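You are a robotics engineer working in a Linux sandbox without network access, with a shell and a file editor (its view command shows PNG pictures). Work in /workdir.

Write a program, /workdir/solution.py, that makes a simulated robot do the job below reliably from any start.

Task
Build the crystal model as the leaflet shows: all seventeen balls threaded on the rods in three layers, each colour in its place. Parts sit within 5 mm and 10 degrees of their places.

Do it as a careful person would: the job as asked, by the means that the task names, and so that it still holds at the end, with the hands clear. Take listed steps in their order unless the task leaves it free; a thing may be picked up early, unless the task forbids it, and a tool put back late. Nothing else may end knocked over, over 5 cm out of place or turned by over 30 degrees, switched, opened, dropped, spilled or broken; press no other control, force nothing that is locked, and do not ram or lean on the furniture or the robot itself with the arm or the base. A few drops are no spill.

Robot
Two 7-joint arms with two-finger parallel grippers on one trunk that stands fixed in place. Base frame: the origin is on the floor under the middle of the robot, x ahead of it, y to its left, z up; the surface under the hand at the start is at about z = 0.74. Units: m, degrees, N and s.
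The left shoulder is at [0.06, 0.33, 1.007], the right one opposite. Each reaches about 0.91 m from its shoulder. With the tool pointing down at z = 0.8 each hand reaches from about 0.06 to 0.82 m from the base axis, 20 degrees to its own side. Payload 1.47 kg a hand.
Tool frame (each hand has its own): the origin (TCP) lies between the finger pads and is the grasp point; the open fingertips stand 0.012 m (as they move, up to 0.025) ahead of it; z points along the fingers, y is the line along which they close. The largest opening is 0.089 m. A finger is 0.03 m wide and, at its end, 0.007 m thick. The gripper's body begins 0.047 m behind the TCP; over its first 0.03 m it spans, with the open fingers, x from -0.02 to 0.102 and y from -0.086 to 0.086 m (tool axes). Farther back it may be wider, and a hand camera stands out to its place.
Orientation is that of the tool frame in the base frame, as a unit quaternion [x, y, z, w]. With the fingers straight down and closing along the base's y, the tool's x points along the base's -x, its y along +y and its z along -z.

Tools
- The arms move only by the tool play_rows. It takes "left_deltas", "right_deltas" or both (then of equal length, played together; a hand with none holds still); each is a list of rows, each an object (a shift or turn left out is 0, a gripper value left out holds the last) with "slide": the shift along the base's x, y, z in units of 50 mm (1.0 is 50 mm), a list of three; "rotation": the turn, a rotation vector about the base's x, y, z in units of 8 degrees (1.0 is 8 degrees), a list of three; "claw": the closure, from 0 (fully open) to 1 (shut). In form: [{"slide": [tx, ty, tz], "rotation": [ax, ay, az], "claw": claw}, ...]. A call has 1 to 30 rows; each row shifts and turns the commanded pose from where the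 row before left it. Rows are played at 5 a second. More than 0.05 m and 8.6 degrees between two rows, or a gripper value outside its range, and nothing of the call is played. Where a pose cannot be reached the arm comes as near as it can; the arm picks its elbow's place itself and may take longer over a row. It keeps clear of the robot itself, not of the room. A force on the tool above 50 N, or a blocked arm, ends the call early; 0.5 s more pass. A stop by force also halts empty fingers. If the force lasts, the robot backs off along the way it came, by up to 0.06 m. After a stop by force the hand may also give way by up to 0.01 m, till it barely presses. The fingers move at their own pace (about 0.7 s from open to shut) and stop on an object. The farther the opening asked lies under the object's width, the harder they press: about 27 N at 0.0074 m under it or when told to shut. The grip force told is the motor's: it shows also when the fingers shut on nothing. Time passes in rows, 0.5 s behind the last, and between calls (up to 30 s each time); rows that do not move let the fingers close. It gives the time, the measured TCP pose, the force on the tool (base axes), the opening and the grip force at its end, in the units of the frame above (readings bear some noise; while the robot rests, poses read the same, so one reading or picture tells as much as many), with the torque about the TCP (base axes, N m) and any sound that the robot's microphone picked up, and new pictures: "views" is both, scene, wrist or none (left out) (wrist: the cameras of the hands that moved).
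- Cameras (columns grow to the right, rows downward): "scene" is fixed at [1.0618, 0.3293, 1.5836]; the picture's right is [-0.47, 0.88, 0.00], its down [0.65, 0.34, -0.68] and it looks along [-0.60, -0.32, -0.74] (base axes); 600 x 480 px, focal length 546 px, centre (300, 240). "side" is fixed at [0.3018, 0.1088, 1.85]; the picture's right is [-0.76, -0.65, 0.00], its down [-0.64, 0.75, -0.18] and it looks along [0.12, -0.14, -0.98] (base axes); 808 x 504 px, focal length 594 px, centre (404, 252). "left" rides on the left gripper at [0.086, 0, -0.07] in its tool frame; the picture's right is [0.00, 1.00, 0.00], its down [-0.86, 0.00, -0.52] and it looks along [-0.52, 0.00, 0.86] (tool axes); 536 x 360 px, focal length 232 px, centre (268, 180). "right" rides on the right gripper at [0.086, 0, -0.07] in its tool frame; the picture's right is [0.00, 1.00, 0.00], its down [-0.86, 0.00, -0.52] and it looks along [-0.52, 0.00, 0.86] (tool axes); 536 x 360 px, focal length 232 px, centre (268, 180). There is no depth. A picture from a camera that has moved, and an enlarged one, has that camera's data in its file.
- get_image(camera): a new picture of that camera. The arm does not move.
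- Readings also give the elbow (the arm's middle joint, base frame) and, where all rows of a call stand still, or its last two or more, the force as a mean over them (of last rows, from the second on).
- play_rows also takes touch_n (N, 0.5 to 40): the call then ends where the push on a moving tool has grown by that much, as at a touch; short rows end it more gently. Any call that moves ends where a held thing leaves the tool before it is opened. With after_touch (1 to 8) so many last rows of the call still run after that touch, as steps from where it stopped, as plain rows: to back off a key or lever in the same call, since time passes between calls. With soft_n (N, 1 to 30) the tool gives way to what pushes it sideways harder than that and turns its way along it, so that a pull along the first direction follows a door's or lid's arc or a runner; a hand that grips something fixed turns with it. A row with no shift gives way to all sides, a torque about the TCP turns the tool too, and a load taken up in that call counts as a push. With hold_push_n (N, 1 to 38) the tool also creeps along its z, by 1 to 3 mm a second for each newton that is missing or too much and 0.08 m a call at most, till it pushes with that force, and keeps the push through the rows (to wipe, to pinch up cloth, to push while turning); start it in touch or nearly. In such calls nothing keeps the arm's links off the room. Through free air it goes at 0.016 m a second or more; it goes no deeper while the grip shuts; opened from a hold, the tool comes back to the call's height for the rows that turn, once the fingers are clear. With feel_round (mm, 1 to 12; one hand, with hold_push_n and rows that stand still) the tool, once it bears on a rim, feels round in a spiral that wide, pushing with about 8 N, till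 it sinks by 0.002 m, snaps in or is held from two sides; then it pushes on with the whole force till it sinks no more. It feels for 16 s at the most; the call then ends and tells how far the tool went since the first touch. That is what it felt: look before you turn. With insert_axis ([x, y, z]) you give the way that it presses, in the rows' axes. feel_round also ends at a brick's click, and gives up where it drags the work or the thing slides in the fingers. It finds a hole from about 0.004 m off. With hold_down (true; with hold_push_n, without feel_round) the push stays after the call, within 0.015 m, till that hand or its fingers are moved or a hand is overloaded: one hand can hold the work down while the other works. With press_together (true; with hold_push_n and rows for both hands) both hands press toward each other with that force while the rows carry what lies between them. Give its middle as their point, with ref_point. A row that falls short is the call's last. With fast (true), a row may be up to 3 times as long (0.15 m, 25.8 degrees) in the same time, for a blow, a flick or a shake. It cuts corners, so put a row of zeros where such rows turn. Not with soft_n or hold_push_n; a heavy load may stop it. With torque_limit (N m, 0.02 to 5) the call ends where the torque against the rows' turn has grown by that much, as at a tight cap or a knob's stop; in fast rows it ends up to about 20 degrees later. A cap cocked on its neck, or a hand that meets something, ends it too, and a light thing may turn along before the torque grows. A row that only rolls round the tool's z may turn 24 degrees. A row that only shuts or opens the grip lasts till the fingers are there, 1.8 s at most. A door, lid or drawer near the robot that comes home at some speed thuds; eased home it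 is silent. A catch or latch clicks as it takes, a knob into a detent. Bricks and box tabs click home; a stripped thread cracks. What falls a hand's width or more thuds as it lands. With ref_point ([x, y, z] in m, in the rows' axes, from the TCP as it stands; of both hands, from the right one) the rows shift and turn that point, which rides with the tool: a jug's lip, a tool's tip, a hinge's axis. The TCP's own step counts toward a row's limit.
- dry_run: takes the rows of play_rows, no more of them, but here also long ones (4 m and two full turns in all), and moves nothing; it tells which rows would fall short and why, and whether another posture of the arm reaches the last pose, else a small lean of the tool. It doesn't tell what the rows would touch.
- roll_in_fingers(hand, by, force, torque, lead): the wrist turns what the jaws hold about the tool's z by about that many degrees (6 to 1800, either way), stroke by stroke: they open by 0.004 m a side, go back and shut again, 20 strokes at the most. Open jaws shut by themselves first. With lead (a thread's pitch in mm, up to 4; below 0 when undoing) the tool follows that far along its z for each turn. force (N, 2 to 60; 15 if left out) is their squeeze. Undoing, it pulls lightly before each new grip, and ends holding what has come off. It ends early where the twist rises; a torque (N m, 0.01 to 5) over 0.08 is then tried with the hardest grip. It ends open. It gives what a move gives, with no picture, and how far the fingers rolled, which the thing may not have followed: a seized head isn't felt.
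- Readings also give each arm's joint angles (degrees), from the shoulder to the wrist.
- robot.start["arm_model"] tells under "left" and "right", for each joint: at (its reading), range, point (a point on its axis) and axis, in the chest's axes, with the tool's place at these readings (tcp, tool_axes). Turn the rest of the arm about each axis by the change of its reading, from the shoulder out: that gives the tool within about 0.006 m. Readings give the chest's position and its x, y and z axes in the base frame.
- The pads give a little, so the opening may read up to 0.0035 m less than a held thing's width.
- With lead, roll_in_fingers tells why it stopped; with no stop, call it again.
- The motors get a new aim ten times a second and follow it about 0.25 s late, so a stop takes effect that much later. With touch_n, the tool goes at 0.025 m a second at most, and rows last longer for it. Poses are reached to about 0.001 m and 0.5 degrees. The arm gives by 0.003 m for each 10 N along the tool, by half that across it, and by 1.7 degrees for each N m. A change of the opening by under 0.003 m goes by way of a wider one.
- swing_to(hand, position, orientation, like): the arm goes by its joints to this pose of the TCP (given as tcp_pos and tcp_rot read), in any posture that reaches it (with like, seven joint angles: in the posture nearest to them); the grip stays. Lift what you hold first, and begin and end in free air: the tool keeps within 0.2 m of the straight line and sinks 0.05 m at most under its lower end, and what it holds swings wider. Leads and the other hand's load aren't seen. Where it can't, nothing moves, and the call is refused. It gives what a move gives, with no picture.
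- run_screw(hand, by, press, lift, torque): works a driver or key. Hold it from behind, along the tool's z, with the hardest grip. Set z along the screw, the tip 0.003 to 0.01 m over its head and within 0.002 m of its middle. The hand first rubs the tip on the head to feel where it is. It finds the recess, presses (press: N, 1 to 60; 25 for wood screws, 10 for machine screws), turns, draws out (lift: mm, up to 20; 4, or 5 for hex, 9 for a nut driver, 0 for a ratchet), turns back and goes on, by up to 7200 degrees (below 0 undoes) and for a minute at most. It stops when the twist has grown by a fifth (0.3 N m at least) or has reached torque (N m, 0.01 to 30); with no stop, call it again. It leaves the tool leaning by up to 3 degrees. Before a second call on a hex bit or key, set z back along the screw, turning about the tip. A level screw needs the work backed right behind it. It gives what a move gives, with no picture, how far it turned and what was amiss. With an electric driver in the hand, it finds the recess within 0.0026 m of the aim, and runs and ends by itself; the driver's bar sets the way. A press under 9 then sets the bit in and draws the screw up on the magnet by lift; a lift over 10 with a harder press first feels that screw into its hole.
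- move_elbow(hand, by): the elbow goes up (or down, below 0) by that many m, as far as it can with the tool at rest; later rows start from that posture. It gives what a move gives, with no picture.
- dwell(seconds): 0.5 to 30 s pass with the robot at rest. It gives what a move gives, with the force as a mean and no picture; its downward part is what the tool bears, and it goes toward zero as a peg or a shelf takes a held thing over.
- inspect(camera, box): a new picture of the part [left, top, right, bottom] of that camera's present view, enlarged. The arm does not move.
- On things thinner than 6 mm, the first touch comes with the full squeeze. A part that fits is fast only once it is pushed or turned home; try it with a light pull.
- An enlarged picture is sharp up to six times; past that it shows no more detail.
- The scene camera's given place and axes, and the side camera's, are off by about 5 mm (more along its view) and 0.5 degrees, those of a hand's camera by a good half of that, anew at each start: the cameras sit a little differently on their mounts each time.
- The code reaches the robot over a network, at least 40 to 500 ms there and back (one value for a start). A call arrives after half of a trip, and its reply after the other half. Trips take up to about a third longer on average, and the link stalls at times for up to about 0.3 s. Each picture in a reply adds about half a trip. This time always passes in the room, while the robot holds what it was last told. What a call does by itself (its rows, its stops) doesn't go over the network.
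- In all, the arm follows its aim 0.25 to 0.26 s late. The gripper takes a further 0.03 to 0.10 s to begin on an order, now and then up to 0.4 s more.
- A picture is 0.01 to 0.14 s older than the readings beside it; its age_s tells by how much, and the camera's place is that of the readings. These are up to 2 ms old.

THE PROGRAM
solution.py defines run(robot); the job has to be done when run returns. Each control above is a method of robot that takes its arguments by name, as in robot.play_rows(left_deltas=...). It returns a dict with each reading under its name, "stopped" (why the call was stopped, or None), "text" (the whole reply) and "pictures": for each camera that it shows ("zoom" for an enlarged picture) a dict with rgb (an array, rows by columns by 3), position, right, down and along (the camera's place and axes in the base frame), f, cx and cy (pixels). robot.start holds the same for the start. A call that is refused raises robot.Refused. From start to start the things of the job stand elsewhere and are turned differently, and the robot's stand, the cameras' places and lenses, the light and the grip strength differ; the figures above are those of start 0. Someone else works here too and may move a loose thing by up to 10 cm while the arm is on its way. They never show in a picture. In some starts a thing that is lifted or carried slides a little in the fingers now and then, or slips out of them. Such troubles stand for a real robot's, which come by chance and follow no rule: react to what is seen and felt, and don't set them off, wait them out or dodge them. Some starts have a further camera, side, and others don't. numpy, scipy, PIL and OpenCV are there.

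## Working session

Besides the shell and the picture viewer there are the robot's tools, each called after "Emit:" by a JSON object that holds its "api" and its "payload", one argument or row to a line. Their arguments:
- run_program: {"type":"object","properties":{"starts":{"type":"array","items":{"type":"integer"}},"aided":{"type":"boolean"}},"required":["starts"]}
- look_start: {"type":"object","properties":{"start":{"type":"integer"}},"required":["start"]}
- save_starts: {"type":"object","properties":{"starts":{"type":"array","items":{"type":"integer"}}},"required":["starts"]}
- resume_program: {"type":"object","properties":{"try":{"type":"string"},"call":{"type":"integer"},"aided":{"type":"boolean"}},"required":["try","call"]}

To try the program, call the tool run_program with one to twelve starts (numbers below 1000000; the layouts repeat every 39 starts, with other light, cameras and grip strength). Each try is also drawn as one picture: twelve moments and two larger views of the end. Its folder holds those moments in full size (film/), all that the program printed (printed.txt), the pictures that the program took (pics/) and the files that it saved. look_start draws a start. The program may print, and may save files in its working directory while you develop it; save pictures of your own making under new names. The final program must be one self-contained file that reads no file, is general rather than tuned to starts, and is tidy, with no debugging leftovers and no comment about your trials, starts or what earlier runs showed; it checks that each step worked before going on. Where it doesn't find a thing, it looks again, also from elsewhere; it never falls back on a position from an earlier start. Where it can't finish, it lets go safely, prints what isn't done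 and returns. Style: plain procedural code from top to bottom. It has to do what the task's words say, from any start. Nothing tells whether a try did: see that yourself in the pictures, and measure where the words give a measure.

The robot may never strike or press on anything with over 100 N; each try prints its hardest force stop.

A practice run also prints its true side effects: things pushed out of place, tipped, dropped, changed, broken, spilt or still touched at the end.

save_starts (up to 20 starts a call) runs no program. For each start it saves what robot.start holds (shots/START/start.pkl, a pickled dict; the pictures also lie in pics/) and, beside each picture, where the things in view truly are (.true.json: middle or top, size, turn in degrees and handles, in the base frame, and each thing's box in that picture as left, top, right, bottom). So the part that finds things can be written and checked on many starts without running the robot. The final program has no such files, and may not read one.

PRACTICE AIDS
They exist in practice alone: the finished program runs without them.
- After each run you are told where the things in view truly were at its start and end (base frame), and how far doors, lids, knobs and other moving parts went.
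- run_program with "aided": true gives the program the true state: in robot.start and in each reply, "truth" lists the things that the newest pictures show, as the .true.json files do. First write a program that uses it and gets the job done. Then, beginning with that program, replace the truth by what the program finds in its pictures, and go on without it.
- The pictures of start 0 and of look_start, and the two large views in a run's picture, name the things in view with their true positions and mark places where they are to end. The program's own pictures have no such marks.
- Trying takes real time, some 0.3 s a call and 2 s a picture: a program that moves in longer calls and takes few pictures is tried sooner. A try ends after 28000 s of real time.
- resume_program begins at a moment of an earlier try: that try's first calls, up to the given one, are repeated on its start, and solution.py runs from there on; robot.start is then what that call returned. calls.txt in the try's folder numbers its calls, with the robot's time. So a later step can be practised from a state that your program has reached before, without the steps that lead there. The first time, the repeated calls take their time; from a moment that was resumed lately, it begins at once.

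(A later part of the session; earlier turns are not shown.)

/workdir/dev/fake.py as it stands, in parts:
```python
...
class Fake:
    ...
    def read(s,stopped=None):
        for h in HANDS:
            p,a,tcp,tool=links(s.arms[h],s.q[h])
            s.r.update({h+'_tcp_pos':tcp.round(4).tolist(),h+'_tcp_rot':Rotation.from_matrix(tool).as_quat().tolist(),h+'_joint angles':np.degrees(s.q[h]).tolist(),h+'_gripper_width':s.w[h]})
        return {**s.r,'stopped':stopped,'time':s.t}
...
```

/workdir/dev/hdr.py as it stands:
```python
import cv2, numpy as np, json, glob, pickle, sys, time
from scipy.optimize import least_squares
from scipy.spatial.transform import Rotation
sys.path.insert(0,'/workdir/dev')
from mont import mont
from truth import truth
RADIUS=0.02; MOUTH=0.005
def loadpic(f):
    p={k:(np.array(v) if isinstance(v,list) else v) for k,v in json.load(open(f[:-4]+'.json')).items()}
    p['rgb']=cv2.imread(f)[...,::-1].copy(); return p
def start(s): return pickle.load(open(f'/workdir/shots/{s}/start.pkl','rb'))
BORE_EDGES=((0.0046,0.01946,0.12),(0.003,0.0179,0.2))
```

```bash
cd /workdir && sed -n 420,900p solution.py
```

```text
    return frame, score


# ---------------------------------------------------------------- the arms and the room around them

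def describe_arm(start, hand):
    """An arm's joints in the base frame, its camera in the tool frame, and the errors that are yet to be measured.

    These are the camera's mount, the arm's bias at the rods, and the trim for where a held ball seems to lie.
    """
    model, chest = start["arm_model"][hand], np.array(start["chest axes"])
    tool = Rotation.from_quat(start[hand + "_tcp_rot"]).as_matrix()
    cam = camera(start["pictures"][hand])
    return SimpleNamespace(
        side=HANDS[hand], at=np.radians(model["at"]), range=np.radians(model["range"]),
        axes=unit(model["axis"] @ chest), points=model["point"] @ chest + start["chest position"],
        tcp=model["tcp"] @ chest + start["chest position"], tool=(model["tool_axes"] @ chest).T,
        cam={**cam, "eye": (cam["eye"] - start[hand + "_tcp_pos"]) @ tool, "axes": tool.T @ cam["axes"]},
        mount=np.zeros(6), bias=np.zeros(3), trim=np.zeros(3), parked=False)


def rotation(poses):
    """The tool's orientation in a pose, or in each of many."""
    return Rotation.from_rotvec(poses[..., 3:] * [1, 1, 0]) * Rotation.from_rotvec(poses[..., 3:] * UP) * DOWN


def turns_between(poses):
    """The turn from each pose to the next, as a rotation vector."""
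    return (rotation(poses[1:]) * rotation(poses[:-1]).inv()).as_rotvec()


def shifted(poses, shift):
    return poses + np.append(shift, np.zeros(3))


def poses_holding(attitudes, offsets, place):
    """The poses with these leans and yaws (the last three columns) in which a point of the tool is at this place."""
    poses = np.column_stack([np.zeros((len(attitudes), 3)), attitudes[:, -3:]])
    poses[:, :3] = place - rotation(poses).apply(offsets)
    return poses


def easy_yaw(arm, place):
    """The yaw at which the last joint is in the middle of its range: the camera faces away from the shoulder."""
    x, y = place[:2] - arm.points[0, :2]
    return np.arctan2(y, x) + np.pi


def pitched(yaws, pitches):
    """The leans and yaws of a tool that is pitched about its closing line, its camera raised."""
    return np.column_stack([-pitches * np.sin(yaws), pitches * np.cos(yaws), yaws])


def yaws_at(arm, place):
    """The yaws that a hand can take at a place."""
    return easy_yaw(arm, place) + np.radians(steps(150, 10))


def joints_of(job, hand):
    return np.radians(job.reading[hand + "_joint angles"])


def pose_of(job, hand):
    """A hand's pose at the last reading; the last joint's angle tells which turn of the yaw it is."""
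    arm, place = job.arms[hand], np.array(job.reading[hand + "_tcp_pos"])
    turn = Rotation.from_quat(job.reading[hand + "_tcp_rot"]) * DOWN.inv()
    yaw = 2 * np.arctan2(*turn.as_quat()[2:])
    lean = (turn * Rotation.from_rotvec(-yaw * UP)).as_rotvec()
    near = easy_yaw(arm, place) - arm.axes[6] @ arm.tool[:, 2] * joints_of(job, hand)[6]
    return np.array([*place, *lean[:2], near + (yaw - near + np.pi) % (2 * np.pi) - np.pi])


def stretch_and_bend(arm, poses):
    """For each pose, with the elbow up: how far the wrist is from the shoulder, and the sine of its downward bend."""
    fingers = rotation(poses).apply(UP)
    offset = poses[:, :3] - WRIST_BEHIND * fingers - arm.points[0]
    wrist = offset - WRIST_ASIDE * unit(offset - (offset * fingers).sum(1, keepdims=True) * fingers)
    stretch = np.linalg.norm(wrist, axis=1)
    cosine = (stretch ** 2 + FOREARM ** 2 - UPPER_ARM ** 2) / (2 * FOREARM * stretch)
    slope = np.arcsin(wrist[:, 2] / stretch) - np.arccos(cosine.clip(-1, 1)) - FOREARM_KINK
    outward = (fingers[:, :2] * unit(wrist[:, :2])).sum(1)
    return stretch, outward * np.sin(slope) - fingers[:, 2] * np.cos(slope)


def links(arm, joints):
    """The places and axes of the joints at these angles, then the place and axes of the tool."""
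    points, axes, turn, shift = [], [], np.eye(3), np.zeros(3)
    for point, axis, angle in zip(arm.points, arm.axes, joints - arm.at):
        points.append(turn @ point + shift)
        axes.append(turn @ axis)
        step = cv2.Rodrigues(axis * angle)[0]
        shift, turn = shift + turn @ (point - step @ point), turn @ step
    return np.array(points), np.array(axes), turn @ arm.tcp + shift, turn @ arm.tool


def follow(arm, joints, poses):
    """Foresees an arm that takes the least joint motion: at each pose its angles, its joints' places and its miss."""
    for pose, turn in zip(poses, rotation(poses).as_matrix()):
        for _ in range(3):
            points, axes, tcp, tool = links(arm, joints)
            miss = np.append(pose[:3] - tcp, cv2.Rodrigues(turn @ tool.T)[0])
            if np.linalg.norm(miss) < 0.003:
                break
            jacobian = np.vstack([np.cross(axes, tcp - points).T, axes.T])
            joints = joints + jacobian.T @ np.linalg.solve(jacobian @ jacobian.T + 1e-5 * np.eye(6), miss)
        yield joints, points, np.linalg.norm(miss)


def slack(job, arm, joints, points):
    """How far a posture is from its bounds: the joints' stops, a straight arm or wrist, the bench's side, the trunk."""
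    shoulder, elbow, wrist = points[[0, 3, 4]]
    edge = max(arm.side * job.kit[1] + BENCH_SIDE, abs(shoulder[1]) + ELBOW_ROOM + 0.005)
    return np.concatenate([
        joints - arm.range[:, 0] - 0.07, arm.range[:, 1] - joints - 0.07,
        [20 * (0.643 - np.linalg.norm(wrist - shoulder)), joints[5] - 0.12],
        5 * np.array([edge - ELBOW_ROOM - arm.side * elbow[1], edge - 0.08 - arm.side * wrist[1],
                      arm.side * elbow[1] - 0.1, elbow[2] - shoulder[2] + 0.02])])


def end_posture(job, arm, joints, poses, bounds):
    """The angles with which an arm ends after following the poses; None if it can't, smoothly and within bounds."""
    for posture, points, miss in follow(arm, joints, poses):
        if miss > 0.01 or np.abs(posture - joints).max() > 0.5 or (slack(job, arm, posture, points) < bounds).any():
            return None
        joints = posture
    return joints


def elbow_swing(job, hand, poses):
    """The postures by which the elbow should first swing so that the arm follows the poses and doesn't wind itself up.

    None if it can't follow them in any posture.
    """
    arm, joints = job.arms[hand], joints_of(job, hand)
    bounds = np.minimum(0, slack(job, arm, joints, links(arm, joints)[0]) - 0.02)
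    swings = {way: [joints] for way in (-1, 0, 1)}
    best, least = None, np.inf
    for way in (0, *(1, -1) * 7):
        swing = swings[way]
        if way:
            posture, points, _ = list(follow(arm, swing[-1] + 0.4 * way * np.eye(7)[2], poses[[0, 0]]))[-1]
            if (slack(job, arm, posture, points) < bounds).any():
                continue
            swing.append(posture)
        if 0.08 * len(swing) >= least:
            break
        end = end_posture(job, arm, swing[-1], poses, bounds)
        cost = np.inf if end is None else 0.08 * len(swing) + np.maximum(np.abs(end[[2, 4]]) - [1.1, 1.4], 0).sum()
        if cost < least:
            best, least = swing[1:], cost
    return best


def hand_spheres(*widths):
    """The hand at these openings, as spheres in the tool frame (x, y, z, radius)."""
    pad = [(x, 0.0035, FINGERTIP - 0.003, 0.0037) for x in steps(0.013, 0.0065)]
    pad += [(x, 0.0035, z, 0.0037) for x in (-0.0125, 0.0125) for z in (0.013, 0.005, -0.004, -0.012)]
    finger = pad + [(0, 0.007, z, 0.008) for z in (0.009, 0, -0.01)]
    finger += [(0, 0.012, -0.026, 0.017), (0, 0.033, -0.048, 0.02)]
    fingers = [(x, side * (width / 2 + y), z, r) for x, y, z, r in finger for side in (1, -1) for width in widths]
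    body = [(0, 0.025, -0.075, 0.036), (0, -0.025, -0.075, 0.036), (0, 0, -0.12, 0.052), (0, 0, -0.18, 0.05),
            (0, 0, -0.25, 0.07), (-0.04, 0, -0.1, 0.027), (0.091, 0, -0.082, 0.029), (0.06, 0, -0.108, 0.02)]
    return np.array(fingers + body)


def leaflet_gap(job, points, hollow=False):
    """How far points are from the leaflet. Unless it is taken as hollow, all behind the sheet counts as solid."""
    x, y, z = np.moveaxis(to_frame(job.leaflet, points), -1, 0)
    before = z * np.sin(LEAFLET_LEAN) - x * np.cos(LEAFLET_LEAN)
    if hollow:
        before = np.abs(before + 0.002) - 0.002
    above, beside = z - LEAFLET_SIZE[1] * np.cos(LEAFLET_LEAN), np.abs(y) - LEAFLET_SIZE[0] / 2
    return np.hypot(np.maximum(np.maximum(before, above), 0), np.maximum(beside, 0))


def way_out(job, place):
    """The shift from a ball's place to where the hand hovers: up, and out from under the leaflet's edge."""
    x, y, _ = to_frame(job.leaflet, place)
    aside = np.sign(y) * max(LEAFLET_SIZE[0] / 2 + 0.045 - abs(y), 0) if x > 0.015 else 0
    return from_frame(job.leaflet * [0, 0, 0, 1], [0, aside, HOVER])


def solids(job, balls):
    """The kit, the model and these balls as rounded blocks in the kit's frame.

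    Each has the x and y of its middle, half its length and width, its top's level, and the radius of its rounding.
    """
    found = [(*block, 0) for block in BLOCKS.tolist()]
    found += [(x, y, 0, 0, z, ROD_RADIUS) for x, y, z in PEGS]
    found += [(x, y, 0, 0, ROD_LENGTH - 0.001, ROD_RADIUS) for x, y, _ in BLUE_RODS + ORANGE_RODS]
    found += [(x, y, 0, 0, level, RADIUS) for (x, y, _), _, level in job.built]
    found += [(x, y, 0, 0, z, RADIUS) for x, y, z in (to_frame(job.kit, ball.middle) for ball in balls)]
    return np.array(found, np.float32)


def clearance(job, poses, spheres, balls, hollow=False):
    """How far the spheres stay from the bench and its sides, the kit, leaflet, model and these balls, at each pose.

    Everything counts as reaching down to the floor, so the way straight up from a clear pose is clear too.
    """
    points = poses[:, None, :3] + spheres[:, :3] @ rotation(poses).as_matrix().transpose(0, 2, 1)
    x, y, z = np.ascontiguousarray(np.moveaxis(to_frame(job.kit, points), -1, 0), np.float32)
    gaps = np.minimum(z - TABLE_LEVEL, BENCH_SIDE + 0.02 - np.abs(y))
    gaps = np.minimum(gaps, leaflet_gap(job, points, hollow), dtype=np.float32)
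    low, high = np.array([x.min(), y.min(), z.min()]) - 0.08, np.array([x.max(), y.max()]) + 0.08
    for x0, y0, length, width, top, radius in solids(job, balls):
        if low[0] - length < x0 < high[0] + length and low[1] - width < y0 < high[1] + width and top > low[2]:
            outside = np.abs(x - x0) - length, np.abs(y - y0) - width, z - top
            gaps = np.minimum(gaps, np.sqrt(sum(np.maximum(part, 0) ** 2 for part in outside)) - radius)
    return (gaps - spheres[:, 3]).min(1)


def parking_place(job, hand):
    """Where a hand waits: before its shoulder, and beyond the tray's end."""
    arm = job.arms[hand]
    aside = max(abs(arm.points[0, 1]), arm.side * job.kit[1] + TRAY_HALF[1] + 0.05)
    return np.array([arm.points[0, 0] + 0.33, arm.side * aside, TABLE_HEIGHT + 0.2])


def strain(job, hand, poses):
    """What it costs the arm to get from where it is to each pose; endless if out of reach or near the other hand.

    Once a step has taken several attempts, each further one favours another yaw, and the hands take turns.
    """
    arm, now = job.arms[hand], pose_of(job, hand)
    other, = (name for name in HANDS if name != hand)
    stretch, bend = stretch_and_bend(arm, poses)
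    apart = np.linalg.norm(poses[:, :2] - parking_place(job, other)[:2], axis=1)
    cost = (10 * np.maximum(stretch - 0.6, 0) + 3 * np.maximum(0.4 - bend, 0) + 0.5 * arm.parked
            + 0.3 * np.linalg.norm(poses[:, :3] - now[:3], axis=1) + 0.1 * np.abs(poses[:, 5] - now[5])
            + 0.01 * (poses[:, 5] - easy_yaw(arm, poses[:, :3].mean(0))) ** 4)
    if job.attempt > 4:
        cost += 0.4 * (1 + np.cos(poses[:, 5] - 2.4 * job.attempt)) + (arm.side == (-1) ** (job.attempt // 3))
    return np.where((stretch > 0.2) & (stretch < 0.638) & (bend > 0.17) & (apart > 0.28), cost, np.inf)


def paced(poses, speed):
    """Poses along a path, one to a row, so that the tool starts and stops softly and keeps to its speeds."""
    moves = np.diff(poses, axis=0)
    turns = np.linalg.norm([moves[:, 3:], turns_between(poses)], axis=2).max(0)
    times = np.maximum(np.linalg.norm(moves[:, :3], axis=1) / speed, turns / TURN_SPEED)
    times = np.append(0, np.cumsum(times + 1e-9))
    shares = np.ones(int(times[-1] / ROW_TIME) + 2)
    shares[[0, -1]] = 0.5
    moments = np.append(0, np.cumsum(shares)) / shares.sum() * times[-1]
    return np.column_stack([np.interp(moments, times, values) for values in poses.T])


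def route(job, start, goal, spheres, righting):
    """A path between two poses in free air, straight as seen from above; None if it passes the bench's side.

    It is raised over what lies between. With a righting above 1, the tool is more upright on the way than at its ends.
    """
    length, turn = np.linalg.norm(goal[:2] - start[:2]), np.linalg.norm(goal[3:] - start[3:])
    count = int(max(length / 0.015, righting * turn / 0.1)) + 2
    poses, share = np.linspace(start, goal, count), np.linspace(0, 1, count)[:, None]
    poses[:, 3:5] = (1 - share) ** righting * start[3:5] + share ** righting * goal[3:5]
    sideways = clearance(job, shifted(poses, UP), spheres, [])
    if sideways.min() < min(sideways[0], 0) - 0.005:
        return None
    margin = min(0.022, clearance(job, poses[[0, -1]], spheres, job.balls).min() + 0.004 * (count - 2))
    margin = np.minimum(margin, sideways) - 0.001
    for _ in range(14):
        lack = margin - clearance(job, poses, spheres, job.balls)
        if lack.max() <= 0:
            break
        poses[:, 2] += np.where(lack > 0, np.maximum(lack, 0.008), 0)
    index = np.arange(count)
    poses[:, 2] = (poses[:, 2] - 0.012 * np.maximum(np.abs(index[:, None] - index) - 1, 0)).max(1)
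    return np.vstack([start, poses, goal])


# ---------------------------------------------------------------- moving

def opening(job, hand):
    return job.reading[hand + "_gripper_width"]


def play(job, hand, poses, width=None, rest=0, **options):
    """Leads the tool from the first pose through the others, then lets it rest some rows. False if it was stopped."""
    rows = [{"slide": (slide / 0.05).tolist(), "rotation": (np.degrees(turn) / 8).tolist()}
            for slide, turn in zip(np.diff(poses[:, :3], axis=0), turns_between(poses))] + [{}] * rest
    if width is not None:
        rows[0] = {**rows[0], "claw": 1 - width / WIDE}
    for first in range(0, len(rows), 30):
        job.reading = job.robot.play_rows(**{hand + "_deltas": rows[first:first + 30]}, **options)
        if job.reading["stopped"]:
            return False
    return True


def set_fingers(job, hand, width):
    job.reading = job.robot.play_rows(**{hand + "_deltas": [{"claw": 1 - width / WIDE}]})


def glide(job, hand, goal, speed=CARRY_SPEED, **options):
    """Takes the tool straight to a pose. False if it was stopped."""
    return play(job, hand, paced(np.array([pose_of(job, hand), goal]), speed), **options)


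def rise(job, hand, height, **options):
    return glide(job, hand, shifted(pose_of(job, hand), height * UP), **options)


def settle(job, hand, goal, tolerance):
    """Takes up the arm's play, till the TCP stands sideways within the tolerance of the goal."""
    for _ in range(4):
        now = pose_of(job, hand)
        if np.linalg.norm(goal[:2] - now[:2]) < tolerance:
            break
        play(job, hand, np.array([now, goal]))


def plan_move(job, hand, poses, costs, width=None, load=None, onward=(0, 0, 0)):
    """The move to the cheapest pose that the arm can get to, and shift onward from; None if there is none.

    The fingers take the width on the way; load is the middle of the ball that they hold, in the tool frame.
    """
    start = pose_of(job, hand)
    spheres = hand_spheres(opening(job, hand), width or opening(job, hand))
    if load is not None:
        spheres = np.vstack([spheres, [*load, RADIUS]])
    costs = np.array(costs)
    for _ in range(16):
        best = np.argmin(costs)
        if np.isinf(costs[best]):
            break
        for righting in (1, 4):
            path = route(job, start, poses[best], spheres, righting)
            if path is None:
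                continue
            path = paced(path, FREE_SPEED if load is None else CARRY_SPEED)
            swing = elbow_swing(job, hand, np.vstack([path, shifted(poses[best], onward)]))
            if swing is not None:
                return SimpleNamespace(index=best, swing=swing, path=path, width=width)
        costs[np.linalg.norm((poses - poses[best]) * [5, 5, 5, 2, 2, 1], axis=1) < 0.3] = np.inf
    return None


def make_move(job, hand, move):
    """Carries a planned move out. False if the hand didn't arrive."""
    job.arms[hand].parked = False
    for posture in move.swing:
        try:
            job.reading = job.robot.swing_to(
                hand=hand, position=move.path[0, :3].tolist(), orientation=rotation(move.path[0]).as_quat().tolist(),
                like=np.degrees(posture).tolist())
        except job.robot.Refused:
            return False
    path = np.vstack([pose_of(job, hand), move.path[1:]])
    unhindered = play(job, hand, path, move.width, rest=1)
    return unhindered and np.linalg.norm(pose_of(job, hand)[:3] - path[-1, :3]) < 0.015


def go_to_best(job, hand, poses, costs, **options):
    """Takes the hand to the cheapest pose that it can get to, and gives that pose's index; None if it didn't arrive."""
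    move = plan_move(job, hand, poses, costs, **options)
    return move.index if move and make_move(job, hand, move) else None


def park(job, hand):
    """Takes a hand back to its own side, out of the way. False if it doesn't get there."""
    arm, place = job.arms[hand], parking_place(job, hand)
    yaws = easy_yaw(arm, place) + np.radians(steps(120, 30))
    for shift in ((0, 0, 0), (0.03, 0, 0.06), (-0.04, 0, -0.04)) * 2:
        if arm.parked:
            break
        poses = poses_holding(pitched(yaws, 0 * yaws), np.zeros(3), place + shift)
        arm.parked = go_to_best(job, hand, poses, strain(job, hand, poses)) is not None
        if not arm.parked:
            now = pose_of(job, hand)
            glide(job, hand, shifted(now, 0.03 * unit(unit(place - now[:3]) + 0.8 * UP)), 0.025, touch_n=5)
    return arm.parked


def make_room_for(job, hand):
    """Parks the other hand."""
    if not all(park(job, other) for other in HANDS if other != hand):
        raise Stuck("one arm could not make room for the other")


# ---------------------------------------------------------------- looking

def hand_camera(job, hand):
    """Where a hand's camera is now, without a new picture."""
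    cam, pose = job.arms[hand].cam, pose_of(job, hand)
    tool = rotation(pose).as_matrix()
    return {**cam, "eye": pose[:3] + tool @ cam["eye"], "axes": tool @ cam["axes"]}


def take_picture(job, name):
    """A new picture; a hand's camera is corrected for its mount."""
    cam = camera(job.robot.get_image(camera=name)["pictures"][name])
    return remounted(cam, job.arms[name].mount) if name in HANDS else cam


def take_close_up(job, hand, place, reach):
    """An enlarged picture of what lies within reach of a place; its camera is not corrected for the mount."""
    cam = remounted(hand_camera(job, hand), job.arms[hand].mount)
    size = np.array(cam["rgb"].shape[1::-1])
    half = size * min(0.5, reach * cam["f"] / ((place - cam["eye"]) @ cam["axes"][:, 2]) / size[1])
    middle = np.clip(project(cam, place), half, size - half)
    box = np.rint([*(middle - half), *(middle + half)]).astype(int).tolist()
    return camera(job.robot.inspect(camera=hand, box=box)["pictures"]["zoom"])


def view_options(job, hand, place, distance, aim=(0, -0.1), turn=None, steepness=0.7):
    """Poses from which a hand's camera looks down at a place, and their costs.

    Wished for are the distance, the place's spot in the picture (tangents), and a turn from the easy yaw.
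    """
    arm = job.arms[hand]
    yaws, pitches, distances = grid(yaws_at(arm, place), np.radians([0, 15, 30, 45]), distance + np.arange(4) * 0.03).T
    sight = arm.cam["axes"] @ unit([*aim, 1])
    poses = poses_holding(pitched(yaws, pitches), arm.cam["eye"] + distances[:, None] * sight, place)
    costs = strain(job, hand, poses) + 0.4 * pitches + 4 * (distances - distance)
    if turn is not None:
        costs += np.abs(yaws - easy_yaw(arm, place) - turn)
    steep = rotation(poses).apply(sight)[:, 2] < -steepness
    clear = clearance(job, poses, hand_spheres(WIDE), job.balls) > 0.025
    return poses, np.where(steep & clear, costs, np.inf)


def go_to_view(job, hands, place, distance, **wishes):
    """Takes the handiest of these hands to where it sees the place, and gives its name; None if none gets there."""
    options = {hand: view_options(job, hand, place, distance, **wishes) for hand in hands}
    for hand in sorted(hands, key=lambda name: options[name][1].min()):
        if np.isfinite(options[hand][1].min()):
            make_room_for(job, hand)
            if go_to_best(job, hand, *options[hand], width=WIDE) is not None:
                return hand
    return None


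def resting_level(local):
    """The level of a ball's middle where it rests at these places of the kit's frame."""
    on_base = (np.abs(local[..., :2]) < BASE_HALF + 0.003).all(-1)
    on_tray = (np.abs(local[..., :2]) < TRAY_HALF + 0.006).all(-1)
    return HALF_BORE + np.select([on_base, on_tray], [0, TRAY_LEVEL], TABLE_LEVEL)


def resting_place(job, cam, point):
    """Where a ball that is seen in the direction of this point rests: on the base, the tray or the table."""
    for level in (0, TRAY_LEVEL, TABLE_LEVEL):
        place = at_height(cam, point, job.kit[2] + level + HALF_BORE)
        if resting_level(to_frame(job.kit, place)) >= level + HALF_BORE:
            break
    return place


def seat_of(job, step):
    """Where the middle of a step's ball is to end."""
    rod, _, level = step
    return from_frame(job.kit, rod) + level * UP


def model_in_sight(job, cam, points):
    """Along the line of sight to each point: whether a threaded ball hides the point, and the first one's colour."""
    rays, depths, colours = unit(points - cam["eye"]), np.full(len(points), np.inf), np.full(len(points), None)
    for step in job.built:
        offset = seat_of(job, step) - cam["eye"]
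        inside = (rays @ offset) ** 2 - offset @ offset + (RADIUS + 0.001) ** 2
        depth = np.where(inside > 0, rays @ offset - np.sqrt(np.abs(inside)), np.inf)
        colours[depth < depths] = step[1]
        depths = np.minimum(depths, depth)
    return depths < np.linalg.norm(points - cam["eye"], axis=1), colours


def shows_seated(job, cam, step):
    """Whether a picture shows a step's ball in its seat: its outline, and its colour where another would be seen."""
    seat, colour = seat_of(job, step), step[1]
    facing = unit(cam["eye"] - seat)
    disc = (circle(24)[:, None] * np.linspace(0.3, 0.88, 5)[:, None]).reshape(-1, 2)
    points = seat + RADIUS * (disc @ np.array(across(facing)) + np.sqrt(1 - (disc ** 2).sum(1, keepdims=True)) * facing)
    hidden, behind = model_in_sight(job, cam, points)
    telling = ~hidden & (behind != colour) & in_picture(cam, points)
    if telling.mean() < 0.2:
        return False
    tint = tints(sample(cam["rgb"], project(cam, points[None, telling])))
    share = np.mean(1 - sum(tint.values()) if colour == "white" else tint[colour])
    return share + fit_ball(cam, seat, 0.06, 0.04)[1] > (1.2 if colour == "white" else 0.9)
```

```bash
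cd /workdir && sed -n 900,1358p solution.py
```

```text
    return share + fit_ball(cam, seat, 0.06, 0.04)[1] > (1.2 if colour == "white" else 0.9)


def is_seated(job, hand, step):
    """Checks that a step's ball rests in its seat: from where the hand is, and if need be from other sides."""
    seat = seat_of(job, step)
    for turn in (None, 0.0, 1.6, -1.6):
        viewer = hand if turn is None else go_to_view(job, [hand], seat, 0.22, turn=turn, steepness=0.85)
        if viewer and in_picture(hand_camera(job, hand), seat, 20):
            if shows_seated(job, remounted(take_close_up(job, hand, seat, 0.08), job.arms[hand].mount), step):
                return True
    return False


def note_balls(job, cam, around=None, reach=0.6):
    """Enters the loose balls that a picture shows around a place in the job's list, and gives their entries."""
    middle = np.zeros(2) if around is None else to_frame(job.kit, around)[:2]
    rows, columns = (np.arange(max(at - reach, low), min(at + reach, high), 0.003)
                     for at, (low, high) in zip(middle, BENCH))
    local = grid(rows, columns, [0]).reshape(len(rows), len(columns), 3)
    local[..., 2] = resting_level(local)
    places = from_frame(job.kit, local)
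    allowed = (leaflet_gap(job, places) > 0) & (np.linalg.norm(local[..., :2], axis=-1) > PITCH)
    seen = []
    for point, colour, sure in spot_balls(cam, places, allowed):
        place = resting_place(job, cam, point)
        doubt = 0.025 * np.linalg.norm(place - cam["eye"])
        if model_in_sight(job, cam, place[None])[0].any():
            continue
        ball = min(job.balls, key=lambda known: np.linalg.norm(known.middle - place), default=None)
        if ball is None or np.linalg.norm(ball.middle - place) > 0.03:
            ball = Ball(place, colour)
            job.balls.append(ball)
        if doubt < ball.doubt or np.linalg.norm(ball.middle - place) > doubt + ball.doubt:
            ball.middle, ball.colour, ball.doubt = place, colour, doubt
        ball.sure = max(ball.sure, sure)
        seen.append(ball)
    return seen


def look_at_ball(job, hand, ball):
    """Finds a ball under the hand anew, with its bore and its neighbours. False if it isn't there."""
    cam = take_picture(job, hand)
    ball.doubt = np.inf
    if ball not in note_balls(job, cam, ball.middle, 0.15):
        job.balls.remove(ball)
        return False
    cam = remounted(take_close_up(job, hand, ball.middle, 1.6 * RADIUS), job.arms[hand].mount)
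    ball.middle = resting_place(job, cam, fit_ball(cam, ball.middle, 0.09, 0.06)[0])
    bore, facing = find_bore(cam, ball.middle), unit(cam["eye"] - ball.middle)
    if bore is not None:
        ball.bore, ball.blind = bore, ()
    elif ball.bore is None or abs(facing @ ball.bore) > 0.45:
        ball.bore, ball.blind = None, (*ball.blind, facing)
    return True


def look_in_hand(job, hand, offset):
    """The held ball's middle and bore in the tool frame, and its colour; None if the hand is empty."""
    if opening(job, hand) < HOLDING:
        return None
    arm, pose = job.arms[hand], pose_of(job, hand)
    cam = take_close_up(job, hand, pose[:3] + rotation(pose).apply(offset), 1.6 * RADIUS)
    cam = remounted({**cam, "eye": arm.cam["eye"], "axes": arm.cam["axes"]}, arm.mount)
    middle, share = fit_ball(cam, offset, 0.35, 0.1)
    seen = SimpleNamespace(offset=offset, bore=None, colour=ball_colour(cam, middle))
    if share > 0.25:
        # The fingers centre the ball between them.
        seen.offset = middle * [1, 0, 1] - arm.trim
        bore = find_bore(cam, middle, shaded=(0, 1, 0))
        seen.bore = None if bore is None else -np.sign(bore[2]) * bore
    return seen


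def survey_kit(job, spread):
    """Finds the rods exactly, and each hand's errors, from looks at the dots from turns spread all round."""
    sightings, miss = [], np.inf
    for hand in sorted(HANDS, key=lambda name: HANDS[name] * job.kit[1]):
        arm = job.arms[hand]
        way = spread * np.sign(pose_of(job, hand)[5] - easy_yaw(arm, job.kit))
        for turn, distance, aim in ((2.2, 0.4, (0, -0.1)), (1.3, 0.26, (0.3, -0.25)), (0.3, 0.4, (-0.3, 0)),
                                    (-0.5, 0.26, (0, 0.1)), (-1.3, 0.4, (0.3, -0.4)), (-2.2, 0.26, (-0.3, -0.1))):
            if not go_to_view(job, [hand], job.kit[:3], distance if sightings else 0.4, aim=aim, turn=way * turn):
                continue
            field, reach, yaws = (0.07, 0.018, 0.07) if sightings else (0.12, 0.039, np.pi)
            cam = take_close_up(job, hand, job.kit[:3], field)
            frame, score = match_base(remounted(cam, arm.mount), job.kit, reach, yaws)
            dots = fit_dots(remounted(cam, arm.mount), frame)
            if score > 0.4 and len(dots) >= 4:
                sightings.append((hand, cam, dots))
                job.kit, errors, miss = fit_mounts(sightings, frame)
                for name, error in errors.items():
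                    job.arms[name].mount, job.arms[name].bias = error[:6], error[6:]
    return miss < 0.8 and all(sum(name == hand for name, _, _ in sightings) >= 3 for hand in HANDS)


def survey_leaflet(job):
    """Finds where the leaflet stands, so that the hands keep clear of it."""
    for aside, turn in ((0, None), (0.08, 1.5), (-0.08, -1.5), (0, 0)):
        place = from_frame(job.leaflet, [0.07, aside, 0.11])
        hand = go_to_view(job, HANDS, place, 0.38, aim=(0, -0.2), turn=turn, steepness=0.5)
        if hand:
            cam = take_picture(job, hand)
            frame, score = match_leaflet([cam], job.kit)
            if score > 0.45:
                job.leaflet = frame
                note_balls(job, cam)
                return True
    return False


def look_for_dropped(job, hand):
    """Lets a ball that got away roll to rest, and looks where it is now, and where those are that it may have hit."""
    rise(job, hand, HOVER)
    job.reading = job.robot.dwell(seconds=5)
    for name in (*job.fixed_cameras, hand):
        note_balls(job, take_picture(job, name))


def failures_at(job, ball):
    """The hands that have failed to take a ball at this one's place."""
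    return [hand for hand, place in job.failures if np.linalg.norm(place - ball.middle) < 0.025]


def search(job, colour):
    """Looks over the bench till a loose ball of this colour shows: from afar, then closer by and from other sides."""
    for name in job.fixed_cameras:
        note_balls(job, take_picture(job, name))
    for distance, turn, rows, columns in ((0.33, None, (-0.17, 0.1), (-0.4, -0.14, 0.14, 0.4)),
                                          (0.25, 0.0, (-0.3, -0.05, 0.16), steps(0.44, 0.22))):
        for x, y in sorted(grid(rows, columns).tolist(), key=lambda place: place[1]):
            if any(ball.colour == colour and not failures_at(job, ball) for ball in job.balls):
                return
            place = from_frame(job.kit, [x, y, TABLE_LEVEL])
            hand = go_to_view(job, HANDS, place, distance, turn=turn)
            if hand:
                note_balls(job, take_picture(job, hand), place, 0.35)
    if not any(ball.colour == colour for ball in job.balls):
        raise Stuck(f"no loose {colour} ball is to be seen")


# ---------------------------------------------------------------- planning

def grip_offsets(pitches, depths):
    """Where a ball's middle is to lie in the tool frame: near the fingertips, and toward their lower corners."""
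    return np.column_stack([np.clip(-0.011 * pitches, -0.006, 0.006), 0 * pitches, FINGERTIP - depths])


def upright_attitudes(yaws, bore):
    """For each yaw, the lean that stands a bore of the tool frame upright."""
    tipped = rotation(np.column_stack([np.zeros((len(yaws), 5)), yaws])).apply(bore)
    leans = np.cross(tipped, UP) / np.sinc(np.arccos(tipped[:, 2:].clip(-1, 1)) / np.pi)
    return np.column_stack([leans[:, :2], yaws])


def thread_options(job, hand, rod, offset, bore, yaws=None):
    """Poses that hold a ball upright on a rod's tip, how far the fingers let it sink from each, and their costs."""
    arm = job.arms[hand]
    place = from_frame(job.kit, rod) + arm.bias + (ROD_LENGTH + HALF_BORE) * UP
    poses = poses_holding(upright_attitudes(yaws_at(arm, place) if yaws is None else yaws, bore), offset, place)
    gaps = clearance(job, shifted(poses, -arm.bias), hand_spheres(2 * RADIUS, LET_GO), [])
    insertions = np.minimum(gaps - 0.001, FULL_INSERTION)
    costs = strain(job, hand, shifted(poses, OVER_ROD * UP)) + 80 * np.maximum(0.009 - insertions, 0)
    return poses, insertions, np.where((insertions > LEAST_INSERTION) & (-bore[2] > 0.75), costs, np.inf)


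def thread_costs(job, rod):
    """For each hand, what it costs to thread a ball that is held at each pitch and depth."""
    tables = {}
    for hand in HANDS:
        tables[hand] = np.full((len(GRIP_PITCHES), len(GRIP_DEPTHS)), np.inf)
        for row, column in np.ndindex(tables[hand].shape):
            pitch = GRIP_PITCHES[row]
            if -0.3 < pitch < 0.6:
                offset = grip_offsets(np.array([pitch]), GRIP_DEPTHS[column])[0]
                bore = np.array([np.sin(pitch), 0, -np.cos(pitch)])
                _, insertions, costs = thread_options(job, hand, rod, offset, bore)
                tables[hand][row, column] = np.where(insertions > LEAST_INSERTION + 0.001, costs, np.inf).min()
        tables[hand] -= 0.5 * job.arms[hand].parked
    return tables


def grasp_options(job, hand, ball, table):
    """Poses in which a hand can take a ball, the ball's middle in the tool frame at each, and their costs.

    The table tells what threading then costs; a ball that is held unfit for that has to be put down once more.
    """
    arm, way = job.arms[hand], way_out(job, ball.middle)
    yaws, pitches, column = grid(yaws_at(arm, ball.middle), GRIP_PITCHES, range(len(GRIP_DEPTHS))).T
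    column = column.astype(int)
    depths = np.take(GRIP_DEPTHS, column)
    offsets = grip_offsets(pitches, depths)
    poses = poses_holding(pitched(yaws, pitches), offsets, ball.middle)
    costs = strain(job, hand, shifted(poses, way))
    costs += 0.7 * np.abs(pitches) + 2 * (pitches > 0.8) + 50 * (max(GRIP_DEPTHS) - depths)
    if ball.bore is None:
        sights = unit(rotation(poses).apply(arm.cam["eye"] - offsets) + way)
        costs += 3 + sum(8 * np.maximum(sights @ blind - 0.7, 0) for blind in ball.blind)
    else:
        bores = rotation(poses).inv().apply(ball.bore)
        bores *= -np.sign(bores[:, 2:])
        pitch, roll = np.arctan2(bores[:, 0], -bores[:, 2]), np.abs(np.arcsin(bores[:, 1]))
        direct = table[np.abs(pitch[:, None] - GRIP_PITCHES).argmin(1), column] + np.where(roll < 0.2, 3 * roll, np.inf)
        left_over = np.hypot(np.maximum(np.abs(pitch - 0.1) - 0.6, 0), np.maximum(roll - 0.1, 0))
        costs += np.minimum(direct, 2.5 + 3 * left_over)
    near = np.isfinite(costs)
    if near.any():
        others = [other for other in job.balls if other is not ball]
        gaps = clearance(job, poses[near], hand_spheres(AROUND_BALL), others, hollow=way[:2].any())
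        costs[near] += np.where(gaps > -0.004, 3 * np.maximum(1 - gaps / 0.005, 0) ** 2 + 8 * (gaps < 0), np.inf)
    failed = failures_at(job, ball)
    return poses, offsets, costs + 0.5 * len(failed) + failed.count(hand) + 2 * max(0.6 - ball.sure, 0)


def choose_ball(job, balls, tables):
    """The ball that is easiest to take, the hand for it, and what that costs."""
    def nearness(ball):
        return min(np.linalg.norm(ball.middle - pose_of(job, hand)[:3]) + job.arms[hand].parked for hand in HANDS)

    best = None, None, np.inf
    for ball in sorted(balls, key=nearness):
        for hand in HANDS:
            cost = grasp_options(job, hand, ball, tables[hand])[2].min()
            if cost < best[2]:
                best = ball, hand, cost
        if best[2] < 0.9:
            break
    return best


def free_places(job, hand):
    """Flat places on and before the tray where a hand may put a ball down for the arm nearest the rods, best first."""
    on_tray = grid([-0.0375, 0.0375], [-0.24, -0.17, 0.17, 0.24], [0])
    local = np.vstack([on_tray, grid([-0.17, -0.22], steps(0.35, 0.05), [0])])
    local[:, 2] = resting_level(local)
    places = from_frame(job.kit, local)
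    room = np.full(len(places), 0.12)
    for ball in job.balls:
        room = np.minimum(room, np.linalg.norm(places - ball.middle, axis=1))
    reach = {name: np.linalg.norm(places[:, :2] - arm.points[0, :2], axis=1) for name, arm in job.arms.items()}
    nearest = min(HANDS, key=lambda name: np.linalg.norm(job.arms[name].points[0, :2] - job.kit[:2]))
    costs = (2 * np.abs(reach[nearest] - 0.48) + 4 * np.maximum(reach[hand] - 0.58, 0) - 12 * room
             + 0.5 * np.linalg.norm(places - pose_of(job, hand)[:3], axis=1))
    return [places[index] for index in np.argsort(costs) if room[index] > 0.06]


# ---------------------------------------------------------------- handling

def pick_up(job, hand, ball, table):
    """Looks at a ball closely, takes it and lifts it. Gives how it lies in the hand, or None if it wasn't taken."""
    make_room_for(job, hand)
    for looks in range(5):
        poses, offsets, costs = grasp_options(job, hand, ball, table)
        now, way = pose_of(job, hand), way_out(job, ball.middle)
        same = (np.linalg.norm(poses[:, 3:] - now[3:], axis=1) < 0.1) & (looks > 0)
        move = plan_move(job, hand, shifted(poses, way), costs - 0.4 * looks ** 2 * same, AROUND_BALL, onward=-way)
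        if move is None:
            park(job, hand)
            return None
        best, grasp, hover = move.index, poses[move.index], move.path[-1]
        off = np.linalg.norm(hover[:2] - now[:2]) if same[best] else np.inf
        if (off > 0.005 or move.swing) and not make_move(job, hand, move):
            return None
        if off < 0.03:
            break
        if not look_at_ball(job, hand, ball):
            return None
    else:
        return None
    if not (glide(job, hand, shifted(grasp, 0.2 * way), 0.025, touch_n=5) and glide(job, hand, grasp, 0.02, touch_n=5)):
        glide(job, hand, hover)
        return None
    settle(job, hand, grasp, 0.0008)
    set_fingers(job, hand, SQUEEZE)
    if not HOLDING < opening(job, hand) < 2 * RADIUS + 0.003:
        set_fingers(job, hand, AROUND_BALL)
        glide(job, hand, hover)
        return None
    job.balls.remove(ball)
    glide(job, hand, hover)
    held = look_in_hand(job, hand, offsets[best])
    if held:
        held.foreseen_bore = None if ball.bore is None else rotation(grasp).inv().apply(ball.bore)
    return held


def put_down(job, hand, held):
    """Sets the held ball down on a free place, with its bore as nearly upright as the hand can lean."""
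    arm = job.arms[hand]
    bore = held.foreseen_bore if held.bore is None else held.bore
    for place in free_places(job, hand)[:6]:
        upright = upright_attitudes(yaws_at(arm, place), -UP if bore is None else -np.sign(bore[2]) * bore)
        tilt = np.linalg.norm(upright[0, :2])
        leans = np.unique(np.minimum(tilt, np.radians([0, 10, 20, 28, 35, 45])))
        attitudes = np.vstack([upright * [lean / (tilt + 1e-9), lean / (tilt + 1e-9), 1] for lean in leans])
        poses = poses_holding(attitudes, held.offset, place)
        costs = strain(job, hand, shifted(poses, HOVER * UP)) + 5 * (tilt - np.linalg.norm(poses[:, 3:5], axis=1))
        costs[clearance(job, poses, hand_spheres(2 * RADIUS, LET_GO), job.balls) < 0.0015] = np.inf
        best = go_to_best(job, hand, shifted(poses, HOVER * UP), costs, load=held.offset, onward=-HOVER * UP)
        free = best is not None and glide(job, hand, shifted(poses[best], 0.008 * UP), 0.025, touch_n=5)
        if opening(job, hand) < HOLDING:
            return
        if best is None:
            continue
        if not free:
            # Something unseen lies there, so the place counts as taken.
            job.balls.append(Ball(place, None))
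            glide(job, hand, shifted(poses[best], HOVER * UP))
            held.offset = (look_in_hand(job, hand, held.offset) or held).offset
            continue
        glide(job, hand, shifted(poses[best], -0.004 * UP), 0.006, touch_n=3)
        pose = pose_of(job, hand)
        set_fingers(job, hand, LET_GO)
        rise(job, hand, HOVER)
        job.balls.append(Ball(pose[:3] + rotation(pose).apply(held.offset), held.colour, sure=1.0,
                              bore=None if bore is None else rotation(pose).apply(bore)))
        return
    raise Stuck("there is no free place to put a ball down")


def thread(job, hand, rod, held):
    """Carries the held ball over a rod and lets it go once the rod is well in its bore. False if it wasn't.

    A ball that meets the rod's tip is tried again a little aside. Where it went on trims the hand's aim for the next.
    """
    poses, _, costs = thread_options(job, hand, rod, held.offset, held.bore)
    best = go_to_best(job, hand, shifted(poses, OVER_ROD * UP), costs, load=held.offset, onward=-2 * OVER_ROD * UP)
    if best is None:
        return False
    yaw = poses[best, 5:]
    near, far = 0.0015 * circle(5)[[0, 2, 4, 1, 3]], 0.0028 * circle(7)[[0, 3, 6, 2, 5, 1, 4]]
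    for shift in [(0, 0), (0, 0), *near, *far]:
        seen = look_in_hand(job, hand, held.offset)
        if seen is None:
            return False
        held.offset, held.bore = seen.offset, seen.bore
        if held.bore is None:
            return False
        (aim,), (insertion,), (cost,) = thread_options(job, hand, rod, held.offset, held.bore, yaw)
        if np.isinf(cost):
            return False
        tip = shifted(aim, [*shift, 0])
        if np.linalg.norm((pose_of(job, hand) - tip) * [1, 1, 0, 0.1, 0.1, 0]) > 0.005:
            glide(job, hand, shifted(tip, OVER_ROD * UP))
        if glide(job, hand, shifted(tip, 0.003 * UP), 0.02, touch_n=5):
            settle(job, hand, shifted(tip, 0.002 * UP), 0.0006)
            glide(job, hand, shifted(tip, -insertion * UP), 0.01, touch_n=6)
            off = (pose_of(job, hand) - aim)[:3]
            if off[2] < -0.004 and opening(job, hand) > HOLDING:
                job.arms[hand].bias = job.arms[hand].bias + 0.3 * off * [1, 1, 0]
                job.arms[hand].trim += 0.3 * rotation(aim).inv().apply(off * [1, 1, 0])
                set_fingers(job, hand, LET_GO)
                rise(job, hand, HOVER)
                return True
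        rise(job, hand, tip[2] + OVER_ROD - pose_of(job, hand)[2], speed=0.05)
    return False


def next_ball(job, colour, tables):
    """The ball of this colour to go for, or one that is in its way, and the hand for it; None if none can be had."""
    wanted = [ball for ball in job.balls if ball.colour == colour]
    choice = choose_ball(job, wanted, tables)
    if choice[2] > 8:
        in_the_way = [other for other in job.balls if other.colour != colour
                      and any(np.linalg.norm(other.middle - ball.middle) < 0.065 for ball in wanted)]
        choice = min(choice, choose_ball(job, in_the_way, tables), key=lambda option: option[2])
    return choice[:2]


def place_ball(job, step):
    """One attempt at a step: fetches a ball of its colour and threads it, or gets it ready. True if it sits."""
    rod, colour, _ = step
    if not any(ball.colour == colour for ball in job.balls):
        search(job, colour)
    tables = thread_costs(job, rod)
    ball, hand = next_ball(job, colour, tables)
    if ball is None:
        job.failures += [(None, other.middle) for other in job.balls if other.colour == colour]
        job.balls = [other for other in job.balls if other.colour != colour]
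        return False
    held = pick_up(job, hand, ball, tables[hand])
    fit = held is not None and held.colour == colour and held.bore is not None
    if held is None:
        job.failures.append((hand, ball.middle))
    elif fit and thread(job, hand, rod, held):
        if is_seated(job, hand, step):
            return True
        job.misses += 1
        look_for_dropped(job, hand)
        return False
    elif opening(job, hand) > HOLDING:
        put_down(job, hand, held)
    if opening(job, hand) < HOLDING:
        look_for_dropped(job, hand)
        return fit and is_seated(job, hand, step)
    return False


# ---------------------------------------------------------------- the job

def find_kit(job):
    """Finds the rods and the leaflet, first roughly and then exactly, and notes the balls that show meanwhile."""
    cams = [camera(picture) for picture in job.robot.start["pictures"].values()]
    for spread in (1, 0.8, 0.6):
        job.kit = np.append(spot_base(cams), 0)
        # Till it is known exactly, the leaflet is given a wide berth.
        job.leaflet = match_leaflet(cams, job.kit)[0] - [0.03, 0, 0, 0]
        if survey_kit(job, spread) and survey_leaflet(job):
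            for name in job.fixed_cameras:
                note_balls(job, take_picture(job, name))
            return
        cams = []
        for hand, side in HANDS.items():
            job.arms[hand].mount = np.zeros(6)
            ahead = np.array([0.55, 0.1 * side, TABLE_HEIGHT])
            if go_to_view(job, [hand], ahead, 0.45):
                cams.append(take_picture(job, hand))
        cams += [take_picture(job, name) for name in job.fixed_cameras]
    raise Stuck("the rods and the leaflet were not found")


def build_model(job):
    """Takes the leaflet's steps in their order; a step counts once its ball has been seen in its seat."""
    find_kit(job)
    for step in STEPS:
        job.attempt = job.misses = 0
        while not place_ball(job, step):
            job.attempt += 1
            if job.attempt == ATTEMPTS or job.misses == MISSES:
                raise Stuck(f"the next {step[1]} ball could not be threaded")
        job.built.append(step)


def clear_hand(job, hand):
    """Takes a hand aside. A ball that it still holds is lowered till it rests, and let go."""
    if not park(job, hand):
        rise(job, hand, HOVER)
    if HOLDING < opening(job, hand) < 2 * RADIUS + 0.003:
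        rise(job, hand, TABLE_HEIGHT - pose_of(job, hand)[2], speed=0.02, touch_n=4)
        set_fingers(job, hand, LET_GO)
        rise(job, hand, HOVER)


def run(robot):
    """Builds the model and takes the hands aside; tells what is left undone, if anything."""
    start = robot.start
    job = SimpleNamespace(robot=robot, reading=start, arms={hand: describe_arm(start, hand) for hand in HANDS},
                          fixed_cameras=[name for name in start["pictures"] if name not in HANDS],
                          kit=None, leaflet=None, balls=[], built=[], failures=[], attempt=0, misses=0)
    try:
        build_model(job)
        print(f"All {len(STEPS)} balls were seen in their places.")
    except (Stuck, robot.Refused) as trouble:
        print(f"Not done: {len(STEPS) - len(job.built)} of the {len(STEPS)} balls are not in place ({trouble}).")
    for hand in sorted(HANDS, key=lambda name: not job.arms[name].parked):
        try:
            clear_hand(job, hand)
        except robot.Refused as trouble:
            print(f"Not done: the {hand} hand is not clear ({trouble}).")
```

```bash
cd /workdir && cp solution.py bak/solution_015_final.py && cat > dev/noside.py <<'EOF'


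# ---------------------------------------------------------------- practice only: as if there were no side camera
class _NoSide:
    def __init__(self, robot):
        self._robot = robot
        self.start = {**robot.start, "pictures": {k: v for k, v in robot.start["pictures"].items() if k != "side"}}
    def __getattr__(self, name):
        return getattr(self._robot, name)
    def get_image(self, camera):
        assert camera != "side"
        return self._robot.get_image(camera=camera)
_run_with_side = run
def run(robot):
    print("cameras", list(robot.start["pictures"]))
    _run_with_side(_NoSide(robot))
EOF
cat dev/p[0-9]_*.py dev/trace.py dev/noside.py > solution.py && python3 -c "import ast; ast.parse(open('solution.py').read())" && wc -l solution.py && cat dev/lib.py | head -60 && ls && ls shots | head -50
```

```text
1446 solution.py
import sys; sys.path.insert(0,'/workdir/dev')
from hdr import *
import glob as _g
for _f in sorted(_g.glob('/workdir/dev/p[0-9]_*.py')): exec(compile(open(_f).read(),_f,'exec'))
np.set_printoptions(precision=4,suppress=True,linewidth=200)
bak
dev
pics
runs
shots
solution.py
start0
tmp
0
1
10
11
12
13
14
15
16
17
18
19
2
20
21
22
23
24
25
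26
27
28
29
3
30
31
32
33
34
35
36
37
38
39
4
5
6
7
8
9
```

```bash
cd /workdir && python3 -c "
done=[40011,51234,60607,72350,81999,90417,104729,215443,330001,457013,608888,777777]
print(sorted(s%39 for s in done))
import random
random.seed(5)
rest=[l for l in range(39) if l not in {s%39 for s in done}]
print(rest)
print([l+39*random.randint(100,25000) for l in rest[:12]])
print([l+39*random.randint(100,25000) for l in rest[12:]])
"
```

```text
[0, 1, 5, 7, 11, 14, 15, 20, 21, 22, 27, 36]
[2, 3, 4, 6, 8, 9, 10, 12, 13, 16, 17, 18, 19, 23, 24, 25, 26, 28, 29, 30, 31, 32, 33, 34, 35, 37, 38]
[799931, 330333, 951838, 462078, 886244, 949425, 837145, 681264, 40963, 598939, 322157, 833253]
[70180, 204344, 148575, 479023, 603356, 319009, 490493, 698793, 134230, 737366, 322563, 20665, 938336, 280876, 525524]
```

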